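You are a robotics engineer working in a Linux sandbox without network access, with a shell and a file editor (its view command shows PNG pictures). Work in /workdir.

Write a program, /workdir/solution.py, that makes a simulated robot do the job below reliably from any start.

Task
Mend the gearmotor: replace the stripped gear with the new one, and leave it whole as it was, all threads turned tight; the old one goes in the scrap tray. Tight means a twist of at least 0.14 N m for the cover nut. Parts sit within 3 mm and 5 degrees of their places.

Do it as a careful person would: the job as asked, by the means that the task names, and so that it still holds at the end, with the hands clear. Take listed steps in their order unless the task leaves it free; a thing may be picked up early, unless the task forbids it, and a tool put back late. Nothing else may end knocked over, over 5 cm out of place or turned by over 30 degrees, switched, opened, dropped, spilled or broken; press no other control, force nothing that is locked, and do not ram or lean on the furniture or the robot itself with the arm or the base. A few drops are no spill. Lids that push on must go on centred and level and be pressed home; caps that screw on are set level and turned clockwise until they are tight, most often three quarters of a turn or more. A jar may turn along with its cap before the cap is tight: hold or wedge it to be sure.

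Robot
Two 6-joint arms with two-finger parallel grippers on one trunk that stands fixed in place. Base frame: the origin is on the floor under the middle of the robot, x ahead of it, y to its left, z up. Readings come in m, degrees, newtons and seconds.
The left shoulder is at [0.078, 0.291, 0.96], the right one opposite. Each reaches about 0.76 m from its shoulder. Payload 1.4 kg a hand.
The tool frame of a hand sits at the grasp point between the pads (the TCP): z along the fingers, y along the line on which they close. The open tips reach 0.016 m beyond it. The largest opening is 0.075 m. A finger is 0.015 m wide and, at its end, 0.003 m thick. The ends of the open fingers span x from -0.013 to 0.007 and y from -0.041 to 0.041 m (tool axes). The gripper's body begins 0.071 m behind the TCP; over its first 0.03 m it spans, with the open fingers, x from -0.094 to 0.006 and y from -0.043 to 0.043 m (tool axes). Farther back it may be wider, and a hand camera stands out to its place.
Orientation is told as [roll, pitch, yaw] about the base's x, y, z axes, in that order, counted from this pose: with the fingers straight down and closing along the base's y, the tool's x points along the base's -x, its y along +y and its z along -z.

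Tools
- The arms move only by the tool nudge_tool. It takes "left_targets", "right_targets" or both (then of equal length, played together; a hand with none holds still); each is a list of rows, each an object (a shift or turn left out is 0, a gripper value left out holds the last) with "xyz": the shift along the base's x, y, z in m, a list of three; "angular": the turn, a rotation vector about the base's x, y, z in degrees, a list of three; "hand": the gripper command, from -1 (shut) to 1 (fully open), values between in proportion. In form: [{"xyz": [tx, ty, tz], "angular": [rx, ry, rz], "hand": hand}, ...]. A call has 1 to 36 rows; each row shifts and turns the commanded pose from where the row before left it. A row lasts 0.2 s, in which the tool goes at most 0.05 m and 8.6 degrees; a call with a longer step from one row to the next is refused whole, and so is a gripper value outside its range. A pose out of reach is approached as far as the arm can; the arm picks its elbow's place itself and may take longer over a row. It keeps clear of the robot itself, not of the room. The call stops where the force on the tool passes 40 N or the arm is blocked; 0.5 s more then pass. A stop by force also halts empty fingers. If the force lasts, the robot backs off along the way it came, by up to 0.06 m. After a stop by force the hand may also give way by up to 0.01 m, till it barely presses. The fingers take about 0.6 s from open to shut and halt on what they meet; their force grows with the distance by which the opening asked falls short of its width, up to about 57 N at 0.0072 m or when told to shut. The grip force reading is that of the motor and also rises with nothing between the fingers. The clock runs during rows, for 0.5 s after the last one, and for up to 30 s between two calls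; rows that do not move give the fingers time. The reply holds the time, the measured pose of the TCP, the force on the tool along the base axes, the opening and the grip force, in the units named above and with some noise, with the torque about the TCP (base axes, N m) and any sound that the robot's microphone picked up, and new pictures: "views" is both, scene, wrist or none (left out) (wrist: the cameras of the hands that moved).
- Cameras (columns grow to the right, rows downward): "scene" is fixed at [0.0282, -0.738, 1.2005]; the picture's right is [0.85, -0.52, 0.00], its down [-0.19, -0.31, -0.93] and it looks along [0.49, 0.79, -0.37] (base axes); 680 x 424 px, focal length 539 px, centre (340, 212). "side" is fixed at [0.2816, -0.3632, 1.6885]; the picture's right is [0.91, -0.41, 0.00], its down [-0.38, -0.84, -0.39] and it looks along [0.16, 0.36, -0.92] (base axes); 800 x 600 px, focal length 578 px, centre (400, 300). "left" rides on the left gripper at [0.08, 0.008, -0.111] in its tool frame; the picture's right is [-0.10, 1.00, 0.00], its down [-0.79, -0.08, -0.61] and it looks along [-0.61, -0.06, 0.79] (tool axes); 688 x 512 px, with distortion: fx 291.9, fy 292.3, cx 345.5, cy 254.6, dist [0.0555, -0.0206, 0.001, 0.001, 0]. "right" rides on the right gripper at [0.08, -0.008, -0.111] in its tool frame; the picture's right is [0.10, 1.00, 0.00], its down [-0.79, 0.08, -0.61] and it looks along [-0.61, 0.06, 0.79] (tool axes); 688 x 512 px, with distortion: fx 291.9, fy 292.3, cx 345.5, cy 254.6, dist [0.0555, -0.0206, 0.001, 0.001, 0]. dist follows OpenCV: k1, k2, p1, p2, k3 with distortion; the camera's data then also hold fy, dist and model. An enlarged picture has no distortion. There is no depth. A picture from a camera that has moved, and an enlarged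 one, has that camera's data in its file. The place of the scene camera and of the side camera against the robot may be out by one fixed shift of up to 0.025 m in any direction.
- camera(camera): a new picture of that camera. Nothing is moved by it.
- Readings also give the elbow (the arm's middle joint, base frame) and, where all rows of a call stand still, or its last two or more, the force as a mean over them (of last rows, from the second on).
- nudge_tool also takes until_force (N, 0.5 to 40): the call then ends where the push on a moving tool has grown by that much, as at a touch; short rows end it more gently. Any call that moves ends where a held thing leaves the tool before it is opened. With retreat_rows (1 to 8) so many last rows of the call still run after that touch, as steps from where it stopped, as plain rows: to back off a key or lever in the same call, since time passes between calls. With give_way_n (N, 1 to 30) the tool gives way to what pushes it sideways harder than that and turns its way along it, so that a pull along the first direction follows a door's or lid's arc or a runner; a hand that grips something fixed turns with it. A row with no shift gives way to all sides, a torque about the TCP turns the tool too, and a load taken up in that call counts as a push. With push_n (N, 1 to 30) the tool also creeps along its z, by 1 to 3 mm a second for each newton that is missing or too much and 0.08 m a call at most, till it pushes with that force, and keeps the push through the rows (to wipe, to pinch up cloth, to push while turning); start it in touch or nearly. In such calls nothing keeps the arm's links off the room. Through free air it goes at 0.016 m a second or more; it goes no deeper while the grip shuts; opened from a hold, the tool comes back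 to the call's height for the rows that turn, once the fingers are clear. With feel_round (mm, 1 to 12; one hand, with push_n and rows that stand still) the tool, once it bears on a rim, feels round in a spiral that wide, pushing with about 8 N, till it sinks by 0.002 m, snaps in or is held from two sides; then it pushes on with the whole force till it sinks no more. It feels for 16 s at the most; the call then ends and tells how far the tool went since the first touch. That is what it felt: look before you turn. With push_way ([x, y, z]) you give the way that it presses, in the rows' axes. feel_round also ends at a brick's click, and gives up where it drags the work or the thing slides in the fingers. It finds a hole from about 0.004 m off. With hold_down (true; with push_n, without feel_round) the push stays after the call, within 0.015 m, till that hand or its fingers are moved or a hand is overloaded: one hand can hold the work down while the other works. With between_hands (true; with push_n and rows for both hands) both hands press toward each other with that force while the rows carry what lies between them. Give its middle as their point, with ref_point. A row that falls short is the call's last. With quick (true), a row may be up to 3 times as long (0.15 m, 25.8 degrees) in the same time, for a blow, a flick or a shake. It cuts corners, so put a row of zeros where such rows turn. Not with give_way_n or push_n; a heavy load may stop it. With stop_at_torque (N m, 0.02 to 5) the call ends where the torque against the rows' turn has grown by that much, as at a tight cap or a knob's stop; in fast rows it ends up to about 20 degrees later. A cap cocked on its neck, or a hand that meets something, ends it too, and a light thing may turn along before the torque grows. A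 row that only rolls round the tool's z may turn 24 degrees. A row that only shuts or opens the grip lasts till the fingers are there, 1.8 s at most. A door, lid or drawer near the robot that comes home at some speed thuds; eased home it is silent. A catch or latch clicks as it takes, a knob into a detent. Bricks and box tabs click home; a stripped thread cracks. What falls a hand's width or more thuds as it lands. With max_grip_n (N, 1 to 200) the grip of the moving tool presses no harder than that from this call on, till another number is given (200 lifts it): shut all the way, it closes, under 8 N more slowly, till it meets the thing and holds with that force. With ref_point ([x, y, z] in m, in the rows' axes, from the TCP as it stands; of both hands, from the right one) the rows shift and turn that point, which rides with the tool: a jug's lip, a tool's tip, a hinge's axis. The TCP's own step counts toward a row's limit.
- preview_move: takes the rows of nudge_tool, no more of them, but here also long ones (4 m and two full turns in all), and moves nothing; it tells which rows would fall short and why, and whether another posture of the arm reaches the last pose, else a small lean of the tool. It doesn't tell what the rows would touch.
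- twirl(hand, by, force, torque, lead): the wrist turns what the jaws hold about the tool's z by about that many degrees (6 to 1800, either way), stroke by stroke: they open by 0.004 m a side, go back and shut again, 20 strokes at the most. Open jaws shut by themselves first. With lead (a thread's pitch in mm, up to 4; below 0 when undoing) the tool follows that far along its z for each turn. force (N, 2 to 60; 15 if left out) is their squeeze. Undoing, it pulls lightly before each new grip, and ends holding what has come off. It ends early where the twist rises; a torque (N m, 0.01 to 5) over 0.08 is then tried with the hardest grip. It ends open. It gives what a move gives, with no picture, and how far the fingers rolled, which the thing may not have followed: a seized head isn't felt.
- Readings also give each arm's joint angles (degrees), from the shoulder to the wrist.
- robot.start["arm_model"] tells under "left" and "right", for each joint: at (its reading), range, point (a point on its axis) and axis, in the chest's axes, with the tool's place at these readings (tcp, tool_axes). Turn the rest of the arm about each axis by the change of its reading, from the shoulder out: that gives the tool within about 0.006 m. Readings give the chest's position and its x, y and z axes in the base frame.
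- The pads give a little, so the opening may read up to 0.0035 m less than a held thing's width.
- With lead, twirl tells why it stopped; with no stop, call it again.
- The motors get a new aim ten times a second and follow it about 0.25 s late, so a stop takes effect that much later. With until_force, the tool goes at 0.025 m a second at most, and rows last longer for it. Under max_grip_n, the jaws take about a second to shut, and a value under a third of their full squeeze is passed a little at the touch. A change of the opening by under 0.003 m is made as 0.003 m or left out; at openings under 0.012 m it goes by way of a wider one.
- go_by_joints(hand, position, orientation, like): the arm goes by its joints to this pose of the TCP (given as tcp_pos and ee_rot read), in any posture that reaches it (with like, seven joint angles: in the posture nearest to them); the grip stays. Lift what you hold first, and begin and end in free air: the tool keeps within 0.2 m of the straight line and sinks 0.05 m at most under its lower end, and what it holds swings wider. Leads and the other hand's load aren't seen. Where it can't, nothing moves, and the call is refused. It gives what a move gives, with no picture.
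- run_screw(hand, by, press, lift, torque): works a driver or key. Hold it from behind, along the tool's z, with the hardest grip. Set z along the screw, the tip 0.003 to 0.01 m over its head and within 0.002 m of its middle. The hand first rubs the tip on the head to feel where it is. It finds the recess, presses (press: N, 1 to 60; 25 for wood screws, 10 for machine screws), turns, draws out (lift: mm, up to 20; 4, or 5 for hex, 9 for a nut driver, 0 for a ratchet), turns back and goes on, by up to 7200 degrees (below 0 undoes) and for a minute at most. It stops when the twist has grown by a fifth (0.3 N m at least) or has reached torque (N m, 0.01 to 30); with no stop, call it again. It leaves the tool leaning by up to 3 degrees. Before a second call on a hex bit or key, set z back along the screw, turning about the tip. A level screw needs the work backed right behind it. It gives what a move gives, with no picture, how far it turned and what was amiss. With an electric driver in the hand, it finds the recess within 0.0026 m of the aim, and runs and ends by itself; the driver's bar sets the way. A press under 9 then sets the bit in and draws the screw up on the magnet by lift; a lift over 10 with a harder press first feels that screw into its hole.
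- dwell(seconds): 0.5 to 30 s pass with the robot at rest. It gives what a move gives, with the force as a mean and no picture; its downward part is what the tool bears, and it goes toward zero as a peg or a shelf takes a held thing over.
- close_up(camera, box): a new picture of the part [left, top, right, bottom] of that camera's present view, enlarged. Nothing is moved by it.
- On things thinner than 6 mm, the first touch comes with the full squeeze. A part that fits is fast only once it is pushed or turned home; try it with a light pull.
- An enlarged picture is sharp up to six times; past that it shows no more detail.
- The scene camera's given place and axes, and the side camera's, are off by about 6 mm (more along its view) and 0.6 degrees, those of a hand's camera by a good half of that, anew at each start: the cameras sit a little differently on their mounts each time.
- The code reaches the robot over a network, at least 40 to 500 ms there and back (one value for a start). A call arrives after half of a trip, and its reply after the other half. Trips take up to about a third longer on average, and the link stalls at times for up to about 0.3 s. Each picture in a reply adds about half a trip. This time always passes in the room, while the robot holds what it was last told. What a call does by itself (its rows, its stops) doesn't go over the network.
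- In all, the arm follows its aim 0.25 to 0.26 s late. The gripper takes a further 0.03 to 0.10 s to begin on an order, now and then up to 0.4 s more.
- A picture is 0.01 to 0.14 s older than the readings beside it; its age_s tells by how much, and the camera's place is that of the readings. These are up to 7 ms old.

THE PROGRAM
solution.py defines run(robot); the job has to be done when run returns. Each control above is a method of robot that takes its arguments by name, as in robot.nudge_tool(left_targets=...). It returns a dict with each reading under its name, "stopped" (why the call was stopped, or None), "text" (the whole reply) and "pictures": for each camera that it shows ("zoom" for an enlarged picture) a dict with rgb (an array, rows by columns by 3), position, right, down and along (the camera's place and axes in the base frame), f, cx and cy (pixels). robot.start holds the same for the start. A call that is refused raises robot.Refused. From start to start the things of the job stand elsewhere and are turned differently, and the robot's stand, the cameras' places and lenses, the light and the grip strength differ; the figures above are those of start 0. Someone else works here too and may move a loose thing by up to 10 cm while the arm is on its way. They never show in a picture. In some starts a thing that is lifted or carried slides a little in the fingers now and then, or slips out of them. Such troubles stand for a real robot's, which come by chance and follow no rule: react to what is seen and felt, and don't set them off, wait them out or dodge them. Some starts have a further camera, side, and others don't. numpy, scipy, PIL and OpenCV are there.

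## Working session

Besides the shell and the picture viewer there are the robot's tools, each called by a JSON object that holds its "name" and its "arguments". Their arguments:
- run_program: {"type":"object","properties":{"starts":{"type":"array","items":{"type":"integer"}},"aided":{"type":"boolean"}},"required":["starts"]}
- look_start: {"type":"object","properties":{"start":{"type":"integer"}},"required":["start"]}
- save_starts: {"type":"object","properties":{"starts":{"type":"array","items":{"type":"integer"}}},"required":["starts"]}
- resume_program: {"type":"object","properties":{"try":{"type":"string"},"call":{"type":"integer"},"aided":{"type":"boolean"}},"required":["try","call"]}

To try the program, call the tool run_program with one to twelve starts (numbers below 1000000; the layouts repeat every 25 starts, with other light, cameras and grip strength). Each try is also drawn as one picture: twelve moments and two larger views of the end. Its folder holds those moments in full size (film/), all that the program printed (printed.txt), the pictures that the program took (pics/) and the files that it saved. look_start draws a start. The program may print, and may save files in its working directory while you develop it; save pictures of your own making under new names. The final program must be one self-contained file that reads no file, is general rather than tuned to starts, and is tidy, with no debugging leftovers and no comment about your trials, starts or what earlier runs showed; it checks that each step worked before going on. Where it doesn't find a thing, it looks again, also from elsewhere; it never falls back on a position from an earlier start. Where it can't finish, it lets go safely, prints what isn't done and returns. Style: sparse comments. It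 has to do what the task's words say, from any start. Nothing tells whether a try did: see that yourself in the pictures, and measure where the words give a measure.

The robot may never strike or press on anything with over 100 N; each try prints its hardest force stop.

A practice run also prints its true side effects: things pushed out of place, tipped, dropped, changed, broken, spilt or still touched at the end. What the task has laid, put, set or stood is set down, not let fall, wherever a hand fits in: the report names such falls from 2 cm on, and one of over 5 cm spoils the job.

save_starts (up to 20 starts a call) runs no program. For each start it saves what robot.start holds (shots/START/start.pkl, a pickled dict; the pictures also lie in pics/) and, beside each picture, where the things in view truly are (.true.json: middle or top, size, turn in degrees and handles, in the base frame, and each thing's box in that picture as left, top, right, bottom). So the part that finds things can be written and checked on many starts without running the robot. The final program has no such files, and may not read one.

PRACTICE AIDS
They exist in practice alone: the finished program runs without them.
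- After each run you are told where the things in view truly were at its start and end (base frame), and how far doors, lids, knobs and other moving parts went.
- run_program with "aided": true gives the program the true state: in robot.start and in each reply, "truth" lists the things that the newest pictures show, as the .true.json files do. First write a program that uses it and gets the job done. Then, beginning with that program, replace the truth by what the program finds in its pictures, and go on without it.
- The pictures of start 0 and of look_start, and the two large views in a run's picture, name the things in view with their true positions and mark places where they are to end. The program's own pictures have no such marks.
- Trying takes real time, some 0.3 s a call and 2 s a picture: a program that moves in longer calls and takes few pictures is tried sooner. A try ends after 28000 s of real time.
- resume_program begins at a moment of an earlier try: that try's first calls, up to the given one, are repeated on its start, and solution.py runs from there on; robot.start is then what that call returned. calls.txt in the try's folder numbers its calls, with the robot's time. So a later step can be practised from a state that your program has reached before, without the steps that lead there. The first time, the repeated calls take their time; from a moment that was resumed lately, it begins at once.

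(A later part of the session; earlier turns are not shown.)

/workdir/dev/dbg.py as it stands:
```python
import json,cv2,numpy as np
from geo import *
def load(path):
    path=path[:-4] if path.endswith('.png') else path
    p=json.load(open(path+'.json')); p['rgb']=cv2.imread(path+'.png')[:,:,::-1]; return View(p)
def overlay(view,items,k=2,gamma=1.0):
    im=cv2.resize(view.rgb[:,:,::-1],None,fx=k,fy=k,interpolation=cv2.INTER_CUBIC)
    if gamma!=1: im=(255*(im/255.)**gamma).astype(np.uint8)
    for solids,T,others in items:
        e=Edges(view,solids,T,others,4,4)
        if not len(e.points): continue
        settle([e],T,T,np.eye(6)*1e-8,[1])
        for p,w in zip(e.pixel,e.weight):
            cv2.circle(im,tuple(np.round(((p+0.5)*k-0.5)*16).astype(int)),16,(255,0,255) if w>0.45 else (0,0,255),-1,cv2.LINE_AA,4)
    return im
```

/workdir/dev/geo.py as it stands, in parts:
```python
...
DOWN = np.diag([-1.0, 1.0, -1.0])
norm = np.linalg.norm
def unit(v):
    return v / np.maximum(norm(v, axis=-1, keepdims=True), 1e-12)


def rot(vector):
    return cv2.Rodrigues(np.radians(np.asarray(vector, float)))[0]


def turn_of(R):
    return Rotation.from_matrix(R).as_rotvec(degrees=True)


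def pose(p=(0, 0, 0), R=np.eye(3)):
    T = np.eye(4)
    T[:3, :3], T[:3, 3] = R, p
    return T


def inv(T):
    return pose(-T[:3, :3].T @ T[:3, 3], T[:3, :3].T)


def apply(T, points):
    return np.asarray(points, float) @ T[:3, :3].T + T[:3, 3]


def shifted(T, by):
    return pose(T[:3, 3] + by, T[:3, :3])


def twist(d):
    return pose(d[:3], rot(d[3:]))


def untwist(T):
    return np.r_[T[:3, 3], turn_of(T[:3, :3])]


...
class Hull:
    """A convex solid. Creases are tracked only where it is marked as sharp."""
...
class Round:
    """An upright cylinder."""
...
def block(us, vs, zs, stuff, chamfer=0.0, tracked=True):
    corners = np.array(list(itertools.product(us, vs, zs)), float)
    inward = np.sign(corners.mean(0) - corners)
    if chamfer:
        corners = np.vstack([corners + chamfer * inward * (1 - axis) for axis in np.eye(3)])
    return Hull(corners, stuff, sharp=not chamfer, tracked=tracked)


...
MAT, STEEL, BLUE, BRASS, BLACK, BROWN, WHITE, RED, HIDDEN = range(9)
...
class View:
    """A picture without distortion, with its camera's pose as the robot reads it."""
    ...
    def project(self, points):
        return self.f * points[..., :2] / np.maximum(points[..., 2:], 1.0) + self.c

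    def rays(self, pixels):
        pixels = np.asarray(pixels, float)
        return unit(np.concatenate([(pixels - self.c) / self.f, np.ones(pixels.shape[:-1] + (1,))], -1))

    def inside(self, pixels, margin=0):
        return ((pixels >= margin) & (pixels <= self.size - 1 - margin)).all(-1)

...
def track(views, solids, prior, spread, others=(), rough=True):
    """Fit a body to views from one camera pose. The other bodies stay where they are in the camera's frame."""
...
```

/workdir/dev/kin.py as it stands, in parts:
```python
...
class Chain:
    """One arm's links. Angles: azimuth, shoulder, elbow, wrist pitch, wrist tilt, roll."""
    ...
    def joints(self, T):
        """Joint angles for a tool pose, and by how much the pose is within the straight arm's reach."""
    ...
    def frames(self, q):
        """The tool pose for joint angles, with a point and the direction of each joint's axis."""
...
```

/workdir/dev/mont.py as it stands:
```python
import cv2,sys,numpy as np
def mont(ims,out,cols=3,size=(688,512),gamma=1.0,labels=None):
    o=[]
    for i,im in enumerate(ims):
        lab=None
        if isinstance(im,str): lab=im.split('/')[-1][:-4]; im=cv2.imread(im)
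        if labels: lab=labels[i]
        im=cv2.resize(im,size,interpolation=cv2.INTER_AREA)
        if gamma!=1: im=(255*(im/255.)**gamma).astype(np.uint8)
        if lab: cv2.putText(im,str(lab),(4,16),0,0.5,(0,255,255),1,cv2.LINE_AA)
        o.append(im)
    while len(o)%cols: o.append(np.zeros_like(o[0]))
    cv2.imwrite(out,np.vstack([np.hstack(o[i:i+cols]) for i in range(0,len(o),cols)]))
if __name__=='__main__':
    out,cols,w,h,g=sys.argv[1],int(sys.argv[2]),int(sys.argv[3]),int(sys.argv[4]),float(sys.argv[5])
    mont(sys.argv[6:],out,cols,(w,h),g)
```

```bash
cd /workdir; cat > dev/cal_f.py <<'EOF'
from cal1 import *
from kin import *
def mount(side):
    s=1 if side=='left' else -1
    R=Rotation.from_matrix(np.array([[-0.0977*s,-0.787,-0.609],[0.9952,-0.0775*s,-0.0596*s],[0,-0.6118,0.791]])).as_matrix()
    return pose([80.2,7.7*s,-110.9],R)
F=dict(xa=6,xb=-4,yt=2,zt=16,xc=6.5,yk=9,zk=-5,xk=-25,yf=4,xm=-9,zm=11,ym=2.5,yo=25,zo=-25,xo=7,xq=-50)
def fpts(F):
    a=[(F['xa'],0,F['zt']),(F['xb'],0,F['zt']),(F['xa'],F['yt'],F['zt']),(F['xb'],F['yt'],F['zt']),(F['xm'],0,F['zm']),(F['xm'],F['ym'],F['zm'])]
    k=[(F['xc'],0,F['zk']),(F['xc'],F['yk'],F['zk']),(F['xk'],0,F['zk']),(F['xk'],F['yf'],F['zk'])]
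    o=[(F['xo'],0,F['zo']),(F['xo'],F['yo'],F['zo']),(F['xq'],0,F['zo']),(F['xq'],F['yf'],F['zo'])]
    return np.array(a+k,float),np.array(k+o,float)
def contour(v):
    g=cv2.GaussianBlur(v.image,(0,0),0.8); lum=g.max(2)
    m=(lum<58)&(g[...,1]<g[...,0]*1.35+4)
    m=cv2.morphologyEx(m.astype(np.uint8),cv2.MORPH_OPEN,np.ones((3,3),np.uint8))
    cs,_=cv2.findContours(m,cv2.RETR_LIST,cv2.CHAIN_APPROX_NONE)
    p=np.vstack([c[:,0] for c in cs if len(c)>100]).astype(float)
    return p[v.inside(p,3)]
def sd(v,T,F,w,p):
    out=[]
    for s in(-1,1):
        for P in fpts(F):
            q=v.project(apply(T,(P+[0,w/2,0])*[1,s,1])); q=q[ConvexHull(q).vertices]
            e=np.roll(q,-1,0)-q; n=unit(e[:,::-1]*[1,-1]); out.append((((p[:,None]-q)*n).sum(2)).max(1))
    return np.min(out,0)+0.5
if __name__=='__main__':
    data=[('004_start20/pics/003_zoom',75),('004_start20/pics/005_zoom',14.7),('004_start20/pics/007_zoom',0),('005_start20/pics/016_zoom',75),('005_start20/pics/009_zoom',75)]
    V=[(load('/workdir/runs/'+a),w) for a,w in data]; M=mount('left'); keys=[k for k in F if k not in('zt','zo','xa','yf','ym')]
    C=[contour(v) for v,w in V]
    x=np.r_[[F[k] for k in keys],[-3,-1.8,-.4,0,0,0]]
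    for thr in(25,12,5,3):
        f=dict(F,**dict(zip(keys,x))); T=inv(twist(x[-6:])@M)
        P=[c[(np.abs(sd(v,T,f,w,c))<thr*v.f/700)&(v.rays(c)[:,1]<0.1)] for (v,w),c in zip(V,C)]
        def res(x):
            f=dict(F,**dict(zip(keys,x))); T=inv(twist(x[-6:])@M)
            return np.concatenate([sd(v,T,f,w,p)*700/v.f for (v,w),p in zip(V,P)]+[x[-3:]*10,(x[:-6]-[F[k] for k in keys])/3,x[-6:-3]/3])
        s=least_squares(res,x,loss='soft_l1'); x=s.x
        print(thr,{k:round(float(a),2) for k,a in zip(keys,x)},np.round(x[-6:],2),np.median(np.abs(s.fun)))
    f=dict(F,**dict(zip(keys,x))); T=inv(twist(x[-6:])@M); ims=[]
    pickle.dump(f,open('/tmp/fing.pkl','wb'))
    for v,w in V[:4]:
        im=(255*(v.rgb[:,:,::-1]/255.)**0.5).astype(np.uint8).copy()
        for s in(-1,1):
            for P in fpts(f):
                q=v.project(apply(T,(P+[0,w/2,0])*[1,s,1])); q=q[ConvexHull(q).vertices]
                cv2.polylines(im,[np.round(q*16).astype(np.int32)],True,(0,0,255),1,cv2.LINE_AA,4)
        ims.append(im)
    mont(ims,'/tmp/a.png',2)
EOF
cd dev; time python3 cal_f.py
```

```text
25 {'xb': -4.99, 'yt': 2.04, 'xc': 8.4, 'yk': 5.45, 'zk': -7.58, 'xk': -21.84, 'xm': -17.0, 'zm': 1.37, 'yo': 18.58, 'xo': -0.21, 'xq': -2.64} [-2.18 -1.74  2.79 -0.14 -2.84  0.01] 0.5357525808942829
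12 {'xb': -5.04, 'yt': 1.8, 'xc': 13.33, 'yk': 6.39, 'zk': -10.78, 'xk': -17.84, 'xm': -14.25, 'zm': -0.5, 'yo': 15.98, 'xo': 12.73, 'xq': -139.0} [ -0.47  -1.76   2.59  -0.15 -13.75  -0.08] 0.6392632726753779
5 {'xb': -4.93, 'yt': 1.81, 'xc': 13.74, 'yk': 6.42, 'zk': -11.03, 'xk': -17.54, 'xm': -14.05, 'zm': -0.68, 'yo': 15.76, 'xo': 13.56, 'xq': -90.65} [ -0.32  -1.75   2.52  -0.13 -14.34  -0.07] 0.5823512619179401
3 {'xb': -5.18, 'yt': 1.76, 'xc': 11.43, 'yk': 6.4, 'zk': -12.69, 'xk': -21.76, 'xm': -15.18, 'zm': 1.18, 'yo': 15.97, 'xo': 8.94, 'xq': -65.2} [-1.4  -1.74  2.77 -0.09 -8.43 -0.04] 0.4858457512761618
real	0m11.153s
user	0m19.408s
sys	0m0.188s
```

View /tmp/a.png

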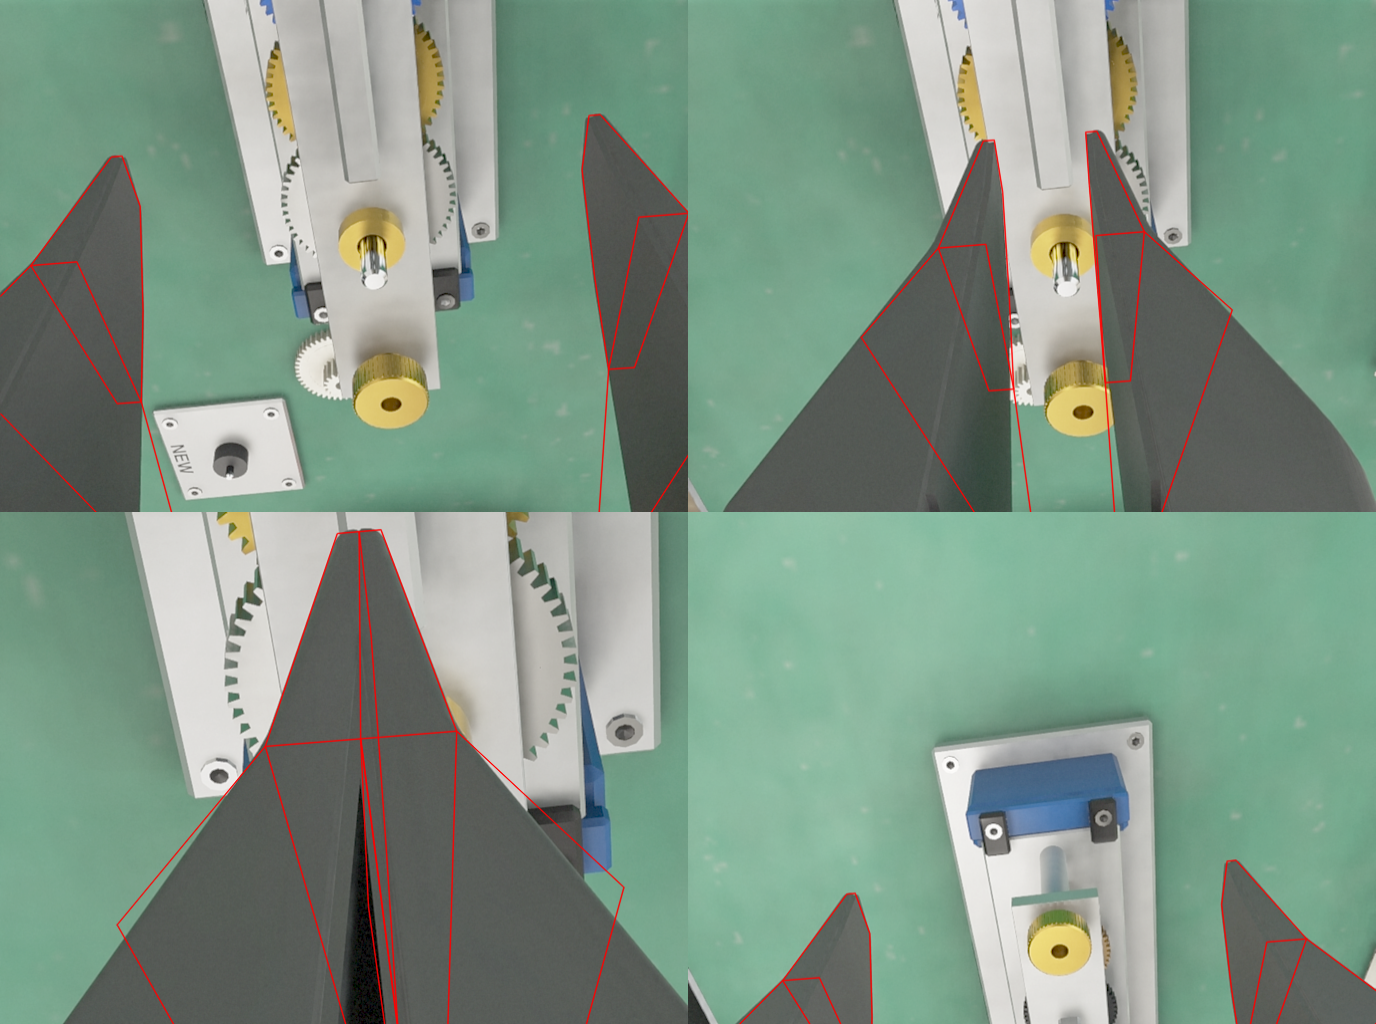

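```bash
cd /workdir; cat > dev/cal_f2.py <<'EOF'
from cal_f import *
F=dict(xa=6,xb=-5,yt=1.9,zt=16,xc=6,yk=6.5,zk=-8,xk=-22,yi=0.1,yj=0.1,y0=0.)
def fp(F): return np.array([(F['xa']-1,F['y0'],F['zt']),(F['xb'],F['y0'],F['zt']),(F['xa']-1,F['yt']-.5,F['zt']),(F['xb'],F['yt']-.5,F['zt']),(F['xa'],F['y0'],F['zt']-1.5),(F['xa'],F['yt'],F['zt']-1.5),
  (F['xc'],F['yi'],F['zk']),(F['xc'],F['yk'],F['zk']),(F['xk'],F['yj'],F['zk']),(F['xk'],4,F['zk'])],float)
def sd(v,T,F,w,p):
    out=[]
    for s in(-1,1):
        q=v.project(apply(T,(fp(F)+[0,w/2,0])*[1,s,1])); q=q[ConvexHull(q).vertices]
        e=np.roll(q,-1,0)-q; n=unit(e[:,::-1]*[1,-1]); out.append((((p[:,None]-q)*n).sum(2)).max(1))
    return np.min(out,0)+0.3
data=[('004_start20/pics/003_zoom',75),('004_start20/pics/005_zoom',14.7),('004_start20/pics/007_zoom',0),('005_start20/pics/016_zoom',75),('005_start20/pics/009_zoom',75)]
V=[(load('/workdir/runs/'+a),w) for a,w in data]; M=mount('left'); keys=['xb','yt','yk','xk','yj','y0']
C=[contour(v) for v,w in V]
x=np.r_[[F[k] for k in keys],[-2.2,-1.8,2.7]]
tw=lambda x:twist(np.r_[x[-3:],0,0,0])
for thr in(12,5,3):
    f=dict(F,**dict(zip(keys,x))); T=inv(tw(x)@M)
    def above(v,c):
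        a,b=v.project(apply(T,[[6,-50,-4],[6,50,-4]])); return np.cross(np.r_[b-a,0],np.c_[c-a,0*c[:,0]])[:,2]<0
    P=[c[(np.abs(sd(v,T,f,w,c))<thr*v.f/700)&above(v,c)] for (v,w),c in zip(V,C)]
    def res(x):
        f=dict(F,**dict(zip(keys,x))); T=inv(tw(x)@M)
        return np.concatenate([sd(v,T,f,w,p)*700/v.f for (v,w),p in zip(V,P)]+[(x[:-3]-[F[k] for k in keys])/3])
    s=least_squares(res,x,loss='soft_l1'); x=s.x
    print(thr,{k:round(float(a),2) for k,a in zip(keys,x)},np.round(x[-3:],2),np.median(np.abs(s.fun)),[len(p) for p in P])
f=dict(F,**dict(zip(keys,x))); print(fp(f).round(2).tolist())
def tips(w):
    S=[]
    for s in(-1,1):
        S.append(Hull((fp(f)+[0,w/2,0])*[1,s,1],BLACK))
        S.append(Hull((np.array([(7.5,-1.5,-3),(7.5,9,-3),(-20,-1.5,-3),(-20,9,-3),(8,-1.5,-55),(8,38,-48),(-90,-1.5,-55),(-90,38,-48)])+[0,w/2,0])*[1,s,1],HIDDEN,tracked=False))
    return S
out=[]
for s in range(25):
    st=pickle.load(open(f'/workdir/shots/{s}/start.pkl','rb'))
    for side in('left','right'):
        v=View(st['pictures'][side]); P=inv(mount(side))
        T,info,met=track([v],tips(st[side+'_width']*1000),P,np.diag([3,3,3,.01,.01,.01])**2)
        out.append(np.r_[untwist(inv(T)@P)[:3],met])
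out=np.array(out); print(out.round(1).tolist()); print(np.median(out,0),out.mean(0),out.std(0))
print([round(pickle.load(open(f'/workdir/shots/{s}/start.pkl','rb'))['pictures']['left']['f']) for s in range(25)])
EOF
cd dev; time python3 cal_f2.py
```

```text
12 {'xb': -6.23, 'yt': 1.76, 'yk': 5.83, 'xk': -25.26, 'yj': 1.18, 'y0': 0.07} [-3.46 -1.72  2.87] 0.6610925674036273 [308, 307, 321, 241, 242]
5 {'xb': -6.08, 'yt': 1.77, 'yk': 5.85, 'xk': -22.53, 'yj': 1.55, 'y0': 0.06} [-3.45 -1.72  2.87] 0.6718692236458186 [280, 280, 294, 219, 220]
3 {'xb': -6.2, 'yt': 1.67, 'yk': 5.71, 'xk': -22.62, 'yj': 1.47, 'y0': 0.03} [-3.57 -1.73  2.99] 0.4374702040702437 [283, 160, 294, 217, 219]
[[5.0, 0.03, 16.0], [-6.2, 0.03, 16.0], [5.0, 1.17, 16.0], [-6.2, 1.17, 16.0], [6.0, 0.03, 14.5], [6.0, 1.67, 14.5], [6.0, 0.1, -8.0], [6.0, 5.71, -8.0], [-22.62, 1.47, -8.0], [-22.62, 4.0, -8.0]]
[[-0.6, -1.6, 0.5, 0.9], [2.4, -1.4, -4.6, 1.0], [0.0, 0.5, 2.4, 0.8], [-1.3, -2.7, 3.5, 0.7], [-4.0, 0.5, -1.8, 0.9], [-0.2, -4.0, 3.0, 0.6], [0.4, 0.7, -7.1, 1.0], [-1.8, -4.5, 3.6, 0.9], [-1.7, 0.1, 1.8, 0.9], [-0.0, -0.9, 2.5, 0.8], [-1.2, 1.0, 1.8, 0.9], [0.7, 0.2, -1.0, 1.0], [1.7, -0.0, 0.4, 0.9], [-1.8, 0.2, 7.1, 0.7], [5.1, -1.9, -0.5, 1.0], [0.2, 3.2, 0.5, 0.8], [-1.0, 2.4, 2.5, 0.9], [0.6, 2.8, 2.9, 0.8], [-5.4, 4.2, 5.2, 0.8], [-5.8, -1.0, 3.2, 0.9], [1.1, -1.9, 5.8, 0.8], [-3.2, 1.1, 2.8, 0.6], [0.1, 0.2, -0.2, 0.9], [-1.7, 1.6, -0.4, 0.9], [-0.7, -0.9, 1.2, 0.9], [1.2, 1.6, -0.9, 0.9], [0.8, -0.1, -1.9, 1.0], [2.3, -2.8, -1.2, 0.8], [-2.2, 1.0, 3.8, 0.9], [6.4, -1.3, -2.3, 0.9], [2.7, 4.5, 4.0, 0.9], [-4.9, 0.9, 2.3, 0.9], [2.6, -1.0, 2.1, 0.2], [-0.1, 1.9, -0.7, 0.9], [-1.2, 1.3, 1.3, 0.3], [-1.7, 4.0, 2.7, 1.0], [-3.4, -2.1, 4.8, 0.9], [-1.0, 0.7, -1.4, 0.9], [-4.8, 2.1, 2.7, 0.8], [-0.8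, 0.5, 3.1, 0.9], [-3.4, -1.7, 1.1, 0.9], [0.9, 2.1, -3.0, 0.7], [-6.2, 1.0, 1.6, 0.9], [4.3, -5.5, 2.6, 0.9], [-1.6, 1.7, 0.1, 1.0], [-1.5, 0.9, 6.5, 0.9], [-1.8, 0.0, -0.6, 1.0], [-0.4, -2.1, -1.7, 1.0], [1.6, 0.3, -3.4, 0.9], [3.0, -1.1, -3.1, 0.9]]
[-0.65858738  0.24823136  1.43793489  0.89624506] [-0.54272812  0.09935423  1.0729781   0.84750678] [2.64883871 2.08921025 2.85303674 0.14709365]
[292, 292, 292, 292, 292, 292, 292, 292, 292, 292, 292, 292, 292, 292, 292, 292, 292, 292, 292, 292, 292, 292, 292, 292, 292]
real	0m2.660s
user	0m2.782s
sys	0m0.283s
```

```bash
cd /workdir; cat > dev/t_fric.py <<'EOF'
from cal1 import *
from kin import *
st=pickle.load(open('/workdir/shots/20/start.pkl','rb')); c=Chain(st,'left')
L=pickle.load(open('/workdir/runs/004_start20/log.pkl','rb'))
np.set_printoptions(suppress=True,linewidth=200,precision=2)
prev=None
for P,R,r in L[4:48]:
    qc=c.joints(pose(P*1000,R))[0]
    T=pose(1000*np.array(r['left_tcp_pos']),Rotation.from_euler('xyz',r['left_ee_rot'],degrees=True).as_matrix()@DOWN)
    q=c.joints(T)[0]
    if prev is not None: print('dcmd',qc-prev[0],'dq',q-prev[1],'e',qc-q)
    prev=qc,q
EOF
cd dev; python3 t_fric.py
```

```text
dcmd [ 0.13  0.41 -0.6   0.19  0.    0.13] dq [ 0.06  0.11 -1.11  0.47  0.03 -0.04] e [ 0.17  0.32 -0.74  0.7  -0.13  0.27]
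dcmd [ 0.12  0.41 -0.61  0.2   0.    0.12] dq [ 0.17  0.17 -0.53  0.22 -0.05  0.17] e [ 0.12  0.56 -0.83  0.68 -0.08  0.22]
dcmd [ 0.12  0.41 -0.61  0.2   0.    0.12] dq [ 0.03  0.43 -0.49  0.07 -0.    0.03] e [ 0.21  0.54 -0.95  0.81 -0.08  0.31]
dcmd [ 0.12  0.42 -0.62  0.2   0.    0.12] dq [ 0.14  0.56 -0.97  0.41 -0.    0.14] e [ 0.2   0.4  -0.61  0.61 -0.08  0.3 ]
dcmd [ 0.12  0.42 -0.63  0.21  0.    0.12] dq [ 0.14  0.28 -0.42  0.05  0.04  0.14] e [ 0.18  0.54 -0.82  0.77 -0.12  0.28]
dcmd [ 0.12  0.42 -0.63  0.21  0.    0.12] dq [ 0.19  0.49 -0.75  0.26 -0.    0.09] e [ 0.11  0.48 -0.7   0.72 -0.12  0.31]
dcmd [-0.12 -0.42  0.63 -0.21  0.   -0.12] dq [-0.04 -0.02  0.03 -0.01 -0.    0.06] e [ 0.03  0.07 -0.09  0.52 -0.12  0.13]
dcmd [-0.12 -0.42  0.63 -0.21  0.   -0.12] dq [-0.04 -0.03  0.56  0.01 -0.03 -0.04] e [-0.05 -0.31 -0.03  0.3  -0.09  0.05]
dcmd [-0.12 -0.42  0.62 -0.2   0.   -0.12] dq [-0.12 -0.31  0.59 -0.15  0.05 -0.02] e [-0.05 -0.42  0.    0.25 -0.14 -0.05]
dcmd [-0.12 -0.41  0.61 -0.2   0.   -0.12] dq [-0.09 -0.3   0.5  -0.2  -0.   -0.09] e [-0.09 -0.53  0.12  0.24 -0.14 -0.09]
dcmd [-0.12 -0.41  0.61 -0.2   0.   -0.12] dq [-0.07 -0.52  0.68 -0.16 -0.   -0.17] e [-0.14 -0.43  0.05  0.21 -0.14 -0.04]
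dcmd [-0.13 -0.41  0.6  -0.19  0.   -0.13] dq [-0.19 -0.63  0.8  -0.16 -0.   -0.19] e [-0.08 -0.2  -0.15  0.18 -0.14  0.02]
dcmd [-0.13 -0.41  0.6  -0.19  0.   -0.13] dq [-0.04 -0.23  0.44 -0.11 -0.04 -0.04] e [-0.17 -0.38  0.01  0.1  -0.1  -0.07]
dcmd [-0.13 -0.41  0.59 -0.19  0.   -0.13] dq [-0.12 -0.57  0.72 -0.24  0.04 -0.02] e [-0.18 -0.21 -0.12  0.16 -0.14 -0.18]
dcmd [-0.13 -0.4   0.59 -0.18  0.   -0.13] dq [-0.19 -0.44  0.6  -0.16 -0.   -0.19] e [-0.12 -0.17 -0.14  0.13 -0.14 -0.12]
dcmd [-0.13 -0.4   0.58 -0.18  0.   -0.13] dq [-0.04 -0.32  0.61 -0.19 -0.04 -0.04] e [-0.22 -0.25 -0.16  0.14 -0.09 -0.22]
dcmd [ 0.13  0.4  -0.58  0.18  0.    0.13] dq [ 0.02  0.05 -0.14  0.09  0.    0.02] e [-0.11  0.11 -0.6   0.23 -0.1  -0.11]
dcmd [ 0.13  0.4  -0.59  0.18  0.    0.13] dq [ 0.07 -0.09 -0.05 -0.08 -0.   -0.03] e [-0.04  0.6  -1.14  0.5  -0.09  0.06]
dcmd [ 0.13  0.41 -0.59  0.19  0.    0.13] dq [ 0.14  0.54 -1.03  0.17  0.04  0.04] e [-0.06  0.47 -0.71  0.51 -0.13  0.14]
dcmd [ 0.13  0.41 -0.6   0.19  0.    0.13] dq [-0.01  0.2  -0.26 -0.07 -0.05 -0.01] e [ 0.08  0.68 -1.04  0.77 -0.08  0.28]
dcmd [ 0.27 -0.19  0.28 -0.09  0.    0.27] dq [ 0.19  0.16 -0.24  0.21  0.05  0.29] e [ 0.16  0.33 -0.53  0.47 -0.13  0.26]
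dcmd [ 0.27 -0.19  0.28 -0.09  0.    0.27] dq [ 0.22 -0.13  0.18 -0.15  0.04  0.22] e [ 0.22  0.27 -0.44  0.53 -0.17  0.32]
dcmd [ 0.27 -0.19  0.27 -0.09  0.    0.27] dq [ 0.23  0.03  0.05  0.01 -0.04  0.23] e [ 0.26  0.05 -0.21  0.43 -0.13  0.36]
dcmd [ 0.27 -0.18  0.27 -0.08  0.    0.27] dq [ 0.37 -0.04  0.26  0.    0.01  0.27] e [ 0.16 -0.09 -0.21  0.35 -0.13  0.36]
dcmd [ 0.27 -0.18  0.26 -0.08  0.    0.27] dq [ 0.26 -0.06  0.2  -0.05 -0.04  0.36] e [ 0.17 -0.21 -0.14  0.32 -0.09  0.27]
dcmd [ 0.27 -0.18  0.26 -0.08  0.    0.27] dq [ 0.29 -0.15  0.17 -0.02  0.    0.29] e [ 0.16 -0.25 -0.05  0.26 -0.09  0.26]
dcmd [-0.27  0.18 -0.26  0.08  0.   -0.27] dq [-0.14 -0.03  0.    0.03 -0.   -0.04] e [ 0.02 -0.03 -0.31  0.31 -0.09  0.02]
dcmd [-0.27  0.18 -0.26  0.08  0.   -0.27] dq [-0.18  0.    0.04 -0.04 -0.   -0.18] e [-0.07  0.14 -0.62  0.43 -0.09 -0.07]
dcmd [-0.27  0.18 -0.27  0.08  0.   -0.27] dq [-0.22  0.03 -0.2   0.08  0.04 -0.22] e [-0.12  0.3  -0.68  0.43 -0.13 -0.12]
dcmd [-0.27  0.19 -0.27  0.09  0.   -0.27] dq [-0.22  0.04 -0.09  0.04  0.   -0.22] e [-0.17  0.44 -0.87  0.48 -0.13 -0.17]
dcmd [-0.27  0.19 -0.28  0.09  0.   -0.27] dq [-0.31  0.13 -0.34 -0.1   0.03 -0.31] e [-0.14  0.5  -0.81  0.67 -0.17 -0.14]
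dcmd [-0.27  0.19 -0.28  0.09  0.   -0.27] dq [-0.27  0.11 -0.26  0.12 -0.09 -0.37] e [-0.13  0.59 -0.82  0.64 -0.08 -0.03]
dcmd [-0.27  0.19 -0.28  0.09  0.   -0.27] dq [-0.34  0.32 -0.38  0.2   0.05 -0.24] e [-0.06  0.46 -0.72  0.53 -0.13 -0.06]
dcmd [-0.27  0.19 -0.29  0.09  0.   -0.27] dq [-0.2   0.23 -0.56  0.2  -0.05 -0.2 ] e [-0.12  0.42 -0.45  0.43 -0.08 -0.12]
dcmd [-0.27  0.2  -0.29  0.09  0.   -0.27] dq [-0.27  0.22 -0.18 -0.04  0.   -0.27] e [-0.12  0.41 -0.56  0.56 -0.08 -0.12]
dcmd [-0.26  0.2  -0.29  0.1   0.   -0.26] dq [-0.24  0.19 -0.21  0.02  0.   -0.24] e [-0.15  0.42 -0.65  0.63 -0.09 -0.15]
dcmd [ 0.26 -0.2   0.29 -0.1   0.    0.26] dq [ 0.12 -0.08  0.09 -0.01 -0.    0.02] e [-0.01  0.3  -0.44  0.55 -0.09  0.09]
dcmd [ 0.27 -0.2   0.29 -0.09  0.    0.27] dq [ 0.12  0.02  0.04 -0.06 -0.    0.12] e [ 0.14  0.08 -0.19  0.52 -0.08  0.24]
dcmd [ 0.27 -0.19  0.29 -0.09  0.    0.27] dq [ 0.13 -0.02  0.18  0.06  0.    0.13] e [ 0.27 -0.1  -0.08  0.36 -0.09  0.37]
dcmd [ 0.27 -0.19  0.28 -0.09  0.    0.27] dq [ 0.21 -0.05  0.19 -0.    0.05  0.21] e [ 0.33 -0.24  0.02  0.27 -0.13  0.43]
dcmd [ 0.   -0.06 -0.36  0.43  0.    0.  ] dq [-0.04 -0.23  0.08  0.15 -0.    0.06] e [ 0.37 -0.08 -0.43  0.55 -0.13  0.37]
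dcmd [ 0.   -0.06 -0.37  0.43  0.    0.  ] dq [ 0.19  0.07 -0.23  0.38  0.    0.09] e [ 0.18 -0.22 -0.56  0.61 -0.14  0.28]
dcmd [ 0.   -0.06 -0.37  0.43  0.    0.  ] dq [-0.03  0.01 -0.29  0.28 -0.   -0.03] e [ 0.21 -0.29 -0.65  0.76 -0.14  0.31]
```

```bash
cd /workdir; cat > dev/parts.py <<'EOF'
from kin import *
# ---------------------------------------------------------------- the things
# The motor's frame lies on the bench under its middle: u toward the output gear, v across, z up.

BENCH = 740.0
POST, POST_TOP, STUD_TOP, COVER_TOP = 98.0, 93.0, 106.0, 99.0
PINS = [(-57.3, 53.0), (-31.5, 60.0), (-5.0, 67.0), (22.5, 74.0), (51.3, 81.0)]
SHAFT = PINS[4][0]


def frame_solids():
    solids = [block((-130, 130), (-45, 45), (0, 8), STEEL, 1), block((-108, 108), (-26, 26), (46, 51), STEEL, 1),
              Round(-80.4, 0, 5, 51, 58.5, HIDDEN, False)]
    for s in (-1, 1):
        solids += [block((100 * s, 120 * s), (-30, 30), (6, 46), BLUE, 2),
                   block((108 * s, 120 * s), (-30, 30), (46, 51), BLUE, 1.2),
                   Round(POST * s, 0, 5, 51, POST_TOP, STEEL), Round(POST * s, 0, 2.5, POST_TOP, STUD_TOP, STEEL, False)]
        for t in (-1, 1):
            solids += [block((103 * s, 120 * s), (15 * t, 25 * t), (51, 55), BLACK, 1),
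                       Round(114 * s, 20 * t, 2.9, 55.9, 56, STEEL), Round(123 * s, 38 * t, 3.4, 8.8, 9, STEEL)]
    for u, seat in PINS:
        solids += [Round(u, 0, 3.5, 51, seat, STEEL, False), Round(u, 0, 2, seat, seat + 15, STEEL, False)]
    return solids


def gear_solids(radius, stuff):
    return [Round(0, 0, radius, 0, 5, stuff), Round(0, 0, 6.5, 5, 15, stuff)]


def cover_solids():
    return [block((-108, 108), (-14, 14), (0, 6), STEEL), block((-60, 30.3), (-4, 4), (5, 16), STEEL, 1, tracked=False),
            Round(SHAFT, 0, 8, 6, 11, BRASS)]


def nut_solids():
    return [Round(0, 0, 10, 4.4, 12.8, BRASS), Round(0, 0, 6, 0, 4.4, BRASS), Round(0, 0, 2.5, 12.9, 13, BLACK)]


def finger_solids(width, calibrating=False):
    """The gripper in the tool frame, as the hand camera sees it."""
    tip = [(5, 0, 16), (-6.2, 0, 16), (5, 1.2, 16), (-6.2, 1.2, 16), (6, 0, 14.5), (6, 1.7, 14.5),
           (6, 0.1, -8), (6, 5.7, -8), (-22.6, 1.5, -8), (-22.6, 4, -8)]
    root = [(7, -0.7, -3), (7, 7, -3), (-20, -0.7, -3), (-20, 7, -3), (7, 0, -55), (7, 38, -48), (-92, 0, -55), (-92, 38, -48)]
    solids = [block((-96, 10), (-48, 48), (-150, -53), HIDDEN, tracked=False)]
    for s in (-1, 1):
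        solids += [Hull((np.array(tip) + Y * width / 2) * [1, s, 1], BLACK if calibrating else HIDDEN, tracked=calibrating),
                   Hull((np.array(root) + Y * width / 2) * [1, s, 1], HIDDEN, tracked=False)]
    return solids
EOF
cat > dev/arm.py <<'EOF'
from parts import *
# ---------------------------------------------------------------- the arms


class Trouble(Exception):
    """A step could not be done."""


class Arm:
    """An arm with its camera. It learns, from views of the motor, how far its readings are from the truth."""

    # Joint offsets, base shift, turn of the camera on the hand, and the play in the joints.
    DOUBT = np.r_[[2.0] * 6, [6.0] * 3, [0.5] * 3, 0.15, 0.25, 0.25, 0.4, 0.3, 0.3]

    def __init__(self, robot, side):
        self.robot, self.side, self.chain = robot, side, Chain(robot.start, side)
        self.note(robot.start)
        self.command = self.reading.copy()
        self.mount = inv(self.reading) @ View(robot.start['pictures'][side]).T
        self.camera = self.mount.copy()
        self.error, self.doubt, self.fixed_at = np.zeros(18), np.diag(self.DOUBT ** 2), self.q
        self.lag = np.array([[-0.15, -0.4, -0.8, 0.1, -0.2, -0.2], [0.15, 0.5, 0.0, 0.7, 0.2, 0.2]])
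        self.calibrated = False

    def note(self, reply):
        R = Rotation.from_euler('xyz', reply[self.side + '_ee_rot'], degrees=True).as_matrix()
        self.reading = pose(1000 * np.array(reply[self.side + '_tcp_pos']), R @ DOWN)
        self.q = self.chain.joints(self.reading)[0]
        self.width = 1000 * reply[self.side + '_width']
        self.force = np.array(reply.get(self.side + '_mean force', reply[self.side + '_contact_force']))
        self.torque = np.array(reply[self.side + '_torque'])
        self.reply = reply

    def truth(self, q, error=None):
        e = self.error if error is None else error
        return shifted(self.chain.frames(q + e[:6] + e[12:])[0], e[6:9]) @ pose(R=rot(e[9:12]))

    def joints_for(self, T):
        e = self.error
        return self.chain.joints(shifted(T @ pose(R=rot(-e[9:12])), -e[6:9]))[0] - e[:6] - e[12:]

    @property
    def tool(self):
        return self.truth(self.q)

    @property
    def eye(self):
        return self.tool @ self.camera

    def rates(self, frame):
        """How a twist of a seen thing, in its own frame, follows from the arm's errors."""
        def seen(e):
            return inv(self.truth(self.q, e)) @ frame
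        back = inv(seen(self.error))
        return np.array([untwist(back @ seen(self.error + 0.01 * e)) for e in np.eye(18)]).T / 0.01

    def forget(self):
        """The play changes as the joints travel."""
        keep = np.r_[np.ones(12), np.full(6, 0.9 * np.exp(-norm(self.q - self.fixed_at) / 60))]
        self.doubt = self.doubt * np.outer(keep, keep) + np.diag((1 - keep ** 2) * self.DOUBT ** 2)
        self.fixed_at = self.q

    def spread(self, frame):
        self.forget()
        rates = self.rates(frame)
        return rates @ self.doubt @ rates.T

    def learn(self, frame, seen, info):
        """Correct the arm's errors, given the pose in the camera of a thing whose frame is known."""
        noise = np.linalg.inv(info) + np.diag([0.03] * 3 + [0.02] * 3) ** 2
        before, rates = self.error.copy(), None
        for _ in range(2):
            rates = self.rates(frame)
            gain = self.doubt @ rates.T @ np.linalg.inv(rates @ self.doubt @ rates.T + noise)
            miss = untwist(inv(inv(self.eye) @ frame) @ seen)
            self.error = before + gain @ (miss + rates @ (self.error - before))
        self.doubt = self.doubt - gain @ rates @ self.doubt

    # Moving

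    def play(self, poses, opening=None, rest=1, **options):
        """Run the commanded pose through the given poses, one row each."""
        rows, last = [], self.command
        for T in poses:
            shift, turn = (T[:3, 3] - last[:3, 3]) / 1000, turn_of(T[:3, :3] @ last[:3, :3].T)
            parts = int(max(norm(shift) / 0.048, norm(turn) / 8.4)) + 1
            rows += [{'xyz': (shift / parts).tolist(), 'angular': (turn / parts).tolist()} for _ in range(parts)]
            last = T
        rows += [{} for _ in range(rest)]
        if opening is not None:
            rows[0]['hand'] = float(np.clip(opening / 37.5 - 1, -1, 1))
        self.command = last
        for first in range(0, len(rows), 36):
            self.note(self.robot.nudge_tool(**{self.side + '_targets': rows[first:first + 36]}, **options))
            if self.reply['stopped']:
                self.command = self.chain.frames(self.q + self.lag.mean(0))[0]
                return False
        return True

    def aim(self, T):
        """The command under which the joints, with their friction, come to rest at the pose."""
        goal = self.joints_for(T)
        way = np.clip((goal - self.q) / 0.12, -1, 1)
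        now = np.clip(self.chain.joints(self.command)[0] - self.q, *self.lag)
        return self.chain.frames(goal + now + np.abs(way) * (np.where(way > 0, self.lag[1], self.lag[0]) - now))[0]

    def go(self, T, speed=60.0, **options):
        """Move in a straight line."""
        goal, start, before = self.aim(T), self.command, self.q
        shift, turn = goal[:3, 3] - start[:3, 3], turn_of(goal[:3, :3] @ start[:3, :3].T)
        count = int(max(norm(shift) / (0.2 * speed), norm(turn) / 6)) + 1
        done = self.play([pose(start[:3, 3] + shift * s, rot(turn * s) @ start[:3, :3])
                          for s in np.arange(1, count + 1) / count], **options)
        if done and 'push_n' not in options and norm(self.force) < 4:
            moved, lag = self.q - before, self.chain.joints(self.command)[0] - self.q
            for j in np.flatnonzero(np.abs(moved) > 0.25):
                self.lag[int(moved[j] > 0), j] += 0.4 * np.clip(lag[j] - self.lag[int(moved[j] > 0), j], -0.4, 0.4)
            self.lag.sort(0)
        return done

    def travel(self, T, speed=150.0, **options):
        """Move by the joints, but keep the height of the fingertips between that of both ends."""
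        start, goal = self.command, self.aim(T)
        q0, q1 = self.chain.joints(start)[0], self.chain.joints(goal)[0]
        count = int(max(norm(goal[:3, 3] - start[:3, 3]) / (0.2 * speed), np.abs(q1 - q0).max() / 7)) + 2
        poses = []
        for s in np.arange(1, count + 1) / count:
            s = 0.5 * s + 0.25 * (1 - np.cos(np.pi * s))
            poses.append(self.chain.frames(q0 + s * (q1 - q0))[0])
            poses[-1][2, 3] = start[2, 3] + s * (goal[2, 3] - start[2, 3])
        return self.play(poses, **options)

    def miss(self, T):
        tip = 12 * Z
        return apply(T, tip) - apply(self.tool, tip)

    def place(self, T, within=0.6, speed=40.0, tries=8):
        """Move until the fingertips are at the pose."""
        for _ in range(tries):
            if norm(self.miss(T) * [1, 1, 0.6]) < within and norm(turn_of(T[:3, :3] @ self.tool[:3, :3].T)) < 0.8:
                return True
            if not self.go(T, speed):
                return False
        return norm(self.miss(T)) < 3 * within

    def open_to(self, opening):
        self.play([], opening, rest=2, max_grip_n=200)

    def grip(self, force=200):
        self.play([], 0, rest=3, max_grip_n=force)

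    # Seeing

    def look(self, centre=None, zoom=1.0):
        """A view from the hand, enlarged round a point of the room if one is given."""
        if centre is None:
            reply = self.robot.camera(camera=self.side)
            view = View(reply['pictures'][self.side])
        else:
            whole = View(self.robot.start['pictures'][self.side])
            half = whole.size / zoom / 2
            middle = np.clip(whole.project(apply(inv(self.eye), centre)), half, whole.size - half)
            box = [int(round(x)) for x in np.r_[middle - half, middle + half]]
            view = View(self.robot.close_up(camera=self.side, box=box)['pictures']['zoom'])
        return view

    def fingers(self):
        return finger_solids(self.width), inv(self.camera)

    def calibrate(self):
        """Find the open fingertips in the picture, and with them the camera's true place on the hand."""
        view = self.look(apply(self.tool, 8 * Z), 2.8)
        T, _, met = track([view], finger_solids(self.width, True), inv(self.mount), np.diag([3.5] * 3 + [0.01] * 3) ** 2)
        if met > 0.75:
            self.camera, self.calibrated = inv(T), True
        return self.calibrated


def hand_turn(heading, pitch):
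    """The hand with its camera looking along the heading, and its fingers leaning that way by the pitch."""
    return rot(Z * heading) @ rot(-Y * pitch) @ DOWN
EOF
cat > dev/exp1.py <<'EOF'
from arm import *
np.set_printoptions(suppress=True,linewidth=200,precision=2)
class X1:
    def __init__(s,robot):
        s.robot=robot; s.a=Arm(robot,'left'); s.W=pose([410,180,740],rot([0,0,-90]))
        s.on=dict(cover=(cover_solids(),pose([0,0,93])),n0=(nut_solids(),pose([-98,0,99])),n1=(nut_solids(),pose([98,0,99])))
        for i,r in enumerate([18,19,20,20.6,21.5]): s.on[i]=([Round(0,0,r,0,5,HIDDEN,False),Round(0,0,7,0,15,HIDDEN,False)],pose([PINS[i][0],0,PINS[i][1]]))
        s.F=frame_solids()
    def fix(s):
        a=s.a; v=a.look(); P=inv(a.eye)@s.W
        sp=a.spread(s.W)+np.diag([.5]*3+[.2]*3)**2
        T=P
        for k in range(2):
            T,info,met=track([v],s.F,T,sp,[a.fingers()]+[(S,T@o) for S,o in s.on.values()],rough=k==0)
        before=a.tool
        if met>0.6: a.learn(s.W,T,info)
        print('fix',round(met,2),'dtool',a.tool[:3,3]-before[:3,3],turn_of(a.tool[:3,:3]@before[:3,:3].T),'resid',untwist(inv(inv(a.eye)@s.W)@T))
    def at(s,p,heading,pitch,contact=(-0.5,0,12)):
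        R=hand_turn(heading,pitch); return pose(apply(s.W,p)-R@np.array(contact),R)
    def st(s,tag):
        a=s.a; print(tag,'tip',apply(inv(s.W),apply(a.tool,[-.5,0,12])),'w',a.width,'F',a.force,'T',a.torque,a.reply['stopped'],a.reply['time'],a.reply.get('sound'))
def run(robot):
    x=X1(robot); a=x.a
    a.travel(x.at([-98,0,170],0,0)); print(a.calibrate(),untwist(inv(a.mount)@a.camera)); x.fix()
    for k,u in(('n0',-98),('n1',98)):
        a.travel(x.at([u,0,135],0,0),opening=32); x.fix()
        a.place(x.at([u,0,120],0,0)); x.fix()
        a.place(x.at([u,0,107],0,0)); x.st('at nut'); a.look(apply(x.W,[u,0,105]),3)
        a.grip(); x.st('gripped')
        for i in range(3):
            r=robot.twirl(hand='left',by=-900,force=30,lead=-1.0); a.note(r); a.command=a.reading; print(r['text'].split('\n')[0],[l for l in r['text'].split('\n') if ':' not in l or not l.startswith(('left_','right_','chest'))]); x.st('twirl')
            a.look(apply(x.W,[u,0,105]),3)
            if a.width<22: break
        a.go(shifted(a.tool,20*Z)); x.st('lifted'); a.look(apply(x.W,[u,0,105]),3)
        del x.on[k]
        a.travel(x.at([u,-150,135],0,0)); a.go(x.at([u,-150,20],0,0)); x.fix(); a.go(x.at([u,-150,2],0,0),until_force=4); x.st('down'); a.open_to(32)
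        a.go(x.at([u,-150,135],0,0))
EOF
cat > dev/use.sh <<'EOF'
#!/bin/bash
cat > /workdir/solution.py <<EOT
import sys
sys.path.insert(0,'/workdir/dev')
from $1 import run
EOT
EOF
chmod +x dev/use.sh; dev/use.sh exp1
```

```text
(no output)
```

{"name": "run_program", "arguments": {"starts": [20]}}

```text
start 20: the program ran to its end; ended at 477 s after 62 calls; force stops 0; side effects: none; picture: runs/006_start20/film.png
truly, at the start (base frame, m): new gear middle [0.387, -0.011, 0.747], turned -34.0 degrees; black gear middle [0.41, 0.211, 0.807], turned -90.0 degrees; blue gear middle [0.41, 0.185, 0.814], turned -90.0 degrees; gold gear middle [0.41, 0.158, 0.821], turned -90.0 degrees; output gear middle [0.41, 0.129, 0.839], turned -90.0 degrees; gear cover plate middle [0.41, 0.18, 0.841], turned -90.0 degrees; cover nut middle [0.41, 0.278, 0.845], turned -90.0 degrees; cover nut middle [0.41, 0.082, 0.845], turned -90.0 degrees; stripped gear middle [0.41, 0.237, 0.8], turned -90.0 degrees; scrap tray top [0.41, -0.2, 0.744], turned -90.0 degrees; scrap tray middle [0.41, -0.2, 0.757], turned -90.0 degrees; leaflet middle [0.66, 0.161, 0.873], turned -99.0 degrees
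truly, at the end (base frame, m): new gear middle [0.387, -0.011, 0.747], turned -34.0 degrees; black gear middle [0.41, 0.211, 0.807], turned -90.0 degrees; blue gear middle [0.41, 0.185, 0.814], turned -90.0 degrees; gold gear middle [0.41, 0.158, 0.821], turned -90.0 degrees; output gear middle [0.41, 0.129, 0.839], turned -90.0 degrees; gear cover plate middle [0.41, 0.18, 0.841], turned -90.0 degrees; cover nut middle [0.41, 0.278, 0.849], turned 168.0 degrees; cover nut middle [0.41, 0.082, 0.848], turned -159.0 degrees; stripped gear middle [0.41, 0.237, 0.8], turned -90.0 degrees; scrap tray top [0.41, -0.2, 0.744], turned -90.0 degrees; scrap tray middle [0.41, -0.2, 0.757], turned -90.0 degrees; leaflet middle [0.66, 0.161, 0.873], turned -99.0 degrees
106.7 ] w 32.4 F [-0.2 -0.9 -0.3] T [0.06 0.   0.02] None 14.3 None
gripped tip [-95.77  -0.18 106.69] w 18.9 F [-0.08 -0.22 -0.18] T [-0.01  0.01  0.01] None 15.7 None
time: 81.5 ['time: 81.5', 'fingers rolled: -460.0', 'strokes: 4']
twirl tip [-97.07   3.33 106.52] w 75.0 F [-0.49 -0.09 -0.31] T [ 0.02  0.01 -0.01] None 81.5 None
time: 146.8 ['time: 146.8', 'fingers rolled: -720.0', 'strokes: 5']
twirl tip [-98.14   2.93 108.03] w 30.599999999999998 F [-0.54  0.02 -0.15] T [0.02 0.01 0.04] None 146.8 None
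time: 220.8 ['time: 220.8', 'fingers rolled: -540.0', 'strokes: 4']
twirl tip [-97.34   3.62 106.81] w 74.7 F [-0.58 -0.16 -0.13] T [ 0.01 -0.02 -0.01] None 220.8 None
lifted tip [-97.04   4.95 129.49] w 74.7 F [-0.4  0.   0.1] T [-0.02  0.    0.01] None 222.2 None
fix 0.83 dtool [ 0.54 -0.04  0.38] [-0.05 -0.39 -0.14] resid [ 0.17 -0.08 -0.06 -0.24  0.06  0.05]
down tip [ -98.18 -149.13    7.96] w 74.7 F [0.7 0.7 0.5] T [ 0.01 -0.01 -0.03] stopped in row 3 (left hand): the force on the tool changed by as much as was asked; the commanded pose now lies on the row's line, as far along as the tool got 230.8 None
fix 0.81 dtool [-0.4   0.89 -2.02] [-0.51  0.17  0.19] resid [-0.02  0.05 -0.43 -0.12  0.34  0.08]
fix 0.84 dtool [-0.86 -0.32  0.25] [-0.19  0.02 -0.14] resid [-0.03  0.01 -0.26 -0.11  0.15  0.05]
at nut tip [ 98.05  -0.01 106.25] w 32.099999999999994 F [1.1 1.  0.6] T [0.02 0.04 0.  ] None 250.3 None
gripped tip [ 99.54   0.15 106.04] w 18.9 F [ 0.65 -0.35  0.34] T [ 0.02  0.01 -0.01] None 251.7 None
time: 315.8 ['time: 315.8', 'fingers rolled: -430.0', 'strokes: 6']
twirl tip [ 98.27   2.57 105.17] w 30.599999999999998 F [-0.1  -0.01 -0.02] T [ 0.04 -0.01  0.  ] None 315.8 None
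time: 385.6 ['time: 385.6', 'fingers rolled: -300.0', 'strokes: 4']
twirl tip [ 98.47   2.52 105.48] w 74.7 F [-0.19  0.4   0.03] T [-0.01 -0.03 -0.03] None 385.6 None
time: 464.3 ['time: 464.3', 'fingers rolled: -300.0', 'strokes: 4']
twirl tip [ 98.72   2.59 105.6 ] w 75.0 F [-0.42  0.04  0.26] T [0.03 0.   0.02] None 464.3 None
lifted tip [ 99.47   4.03 125.79] w 75.0 F [-0.1  0.6 -0.8] T [0.03 0.01 0.01] None 465.8 None
fix 0.83 dtool [ 1.61 -3.04 -0.4 ] [-0.16 -0.39 -0.31] resid [-0.1  -0.07 -0.03 -0.17 -0.04 -0.01]
down tip [ 105.5  -127.54    4.93] w 75.0 F [-0.4  0.8 -0.1] T [-0.01 -0.03  0.01] stopped in row 3 (left hand): the force on the tool changed by as much as was asked; the commanded pose now lies on the row's line, as far along as the tool got 473.4 None
```

```bash
cd /workdir; d=runs/006_start20; head -8 $d/printed.txt; ls $d/pics/*zoom.png | tr '\n' ' '; python3 dev/mont.py /tmp/a.png 4 430 320 0.8 $(ls $d/pics/*zoom.png | head -12)
```

```text
False [0. 0. 0. 0. 0. 0.]
fix 0.81 dtool [ 6.68 -3.98 -0.3 ] [ 0.34  1.27 -1.38] resid [-0.    0.05  0.04  0.1  -0.01  0.  ]
fix 0.79 dtool [-2.68  0.32  0.85] [ 0.09 -0.73 -0.  ] resid [ 0.03 -0.19 -0.25 -0.42 -0.02 -0.01]
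fix 0.82 dtool [-0.21  0.75 -0.26] [-0.03 -0.41  0.04] resid [-0.01 -0.16 -0.03 -0.29  0.08  0.  ]
at nut tip [-98.13   0.16 106.7 ] w 32.4 F [-0.2 -0.9 -0.3] T [0.06 0.   0.02] None 14.3 None
gripped tip [-95.77  -0.18 106.69] w 18.9 F [-0.08 -0.22 -0.18] T [-0.01  0.01  0.01] None 15.7 None
time: 81.5 ['time: 81.5', 'fingers rolled: -460.0', 'strokes: 4']
twirl tip [-97.07   3.33 106.52] w 75.0 F [-0.49 -0.09 -0.31] T [ 0.02  0.01 -0.01] None 81.5 None
runs/006_start20/pics/002_zoom.png runs/006_start20/pics/018_zoom.png runs/006_start20/pics/022_zoom.png runs/006_start20/pics/025_zoom.png runs/006_start20/pics/028_zoom.png runs/006_start20/pics/030_zoom.png runs/006_start20/pics/054_zoom.png runs/006_start20/pics/058_zoom.png runs/006_start20/pics/061_zoom.png runs/006_start20/pics/064_zoom.png runs/006_start20/pics/066_zoom.png 
```

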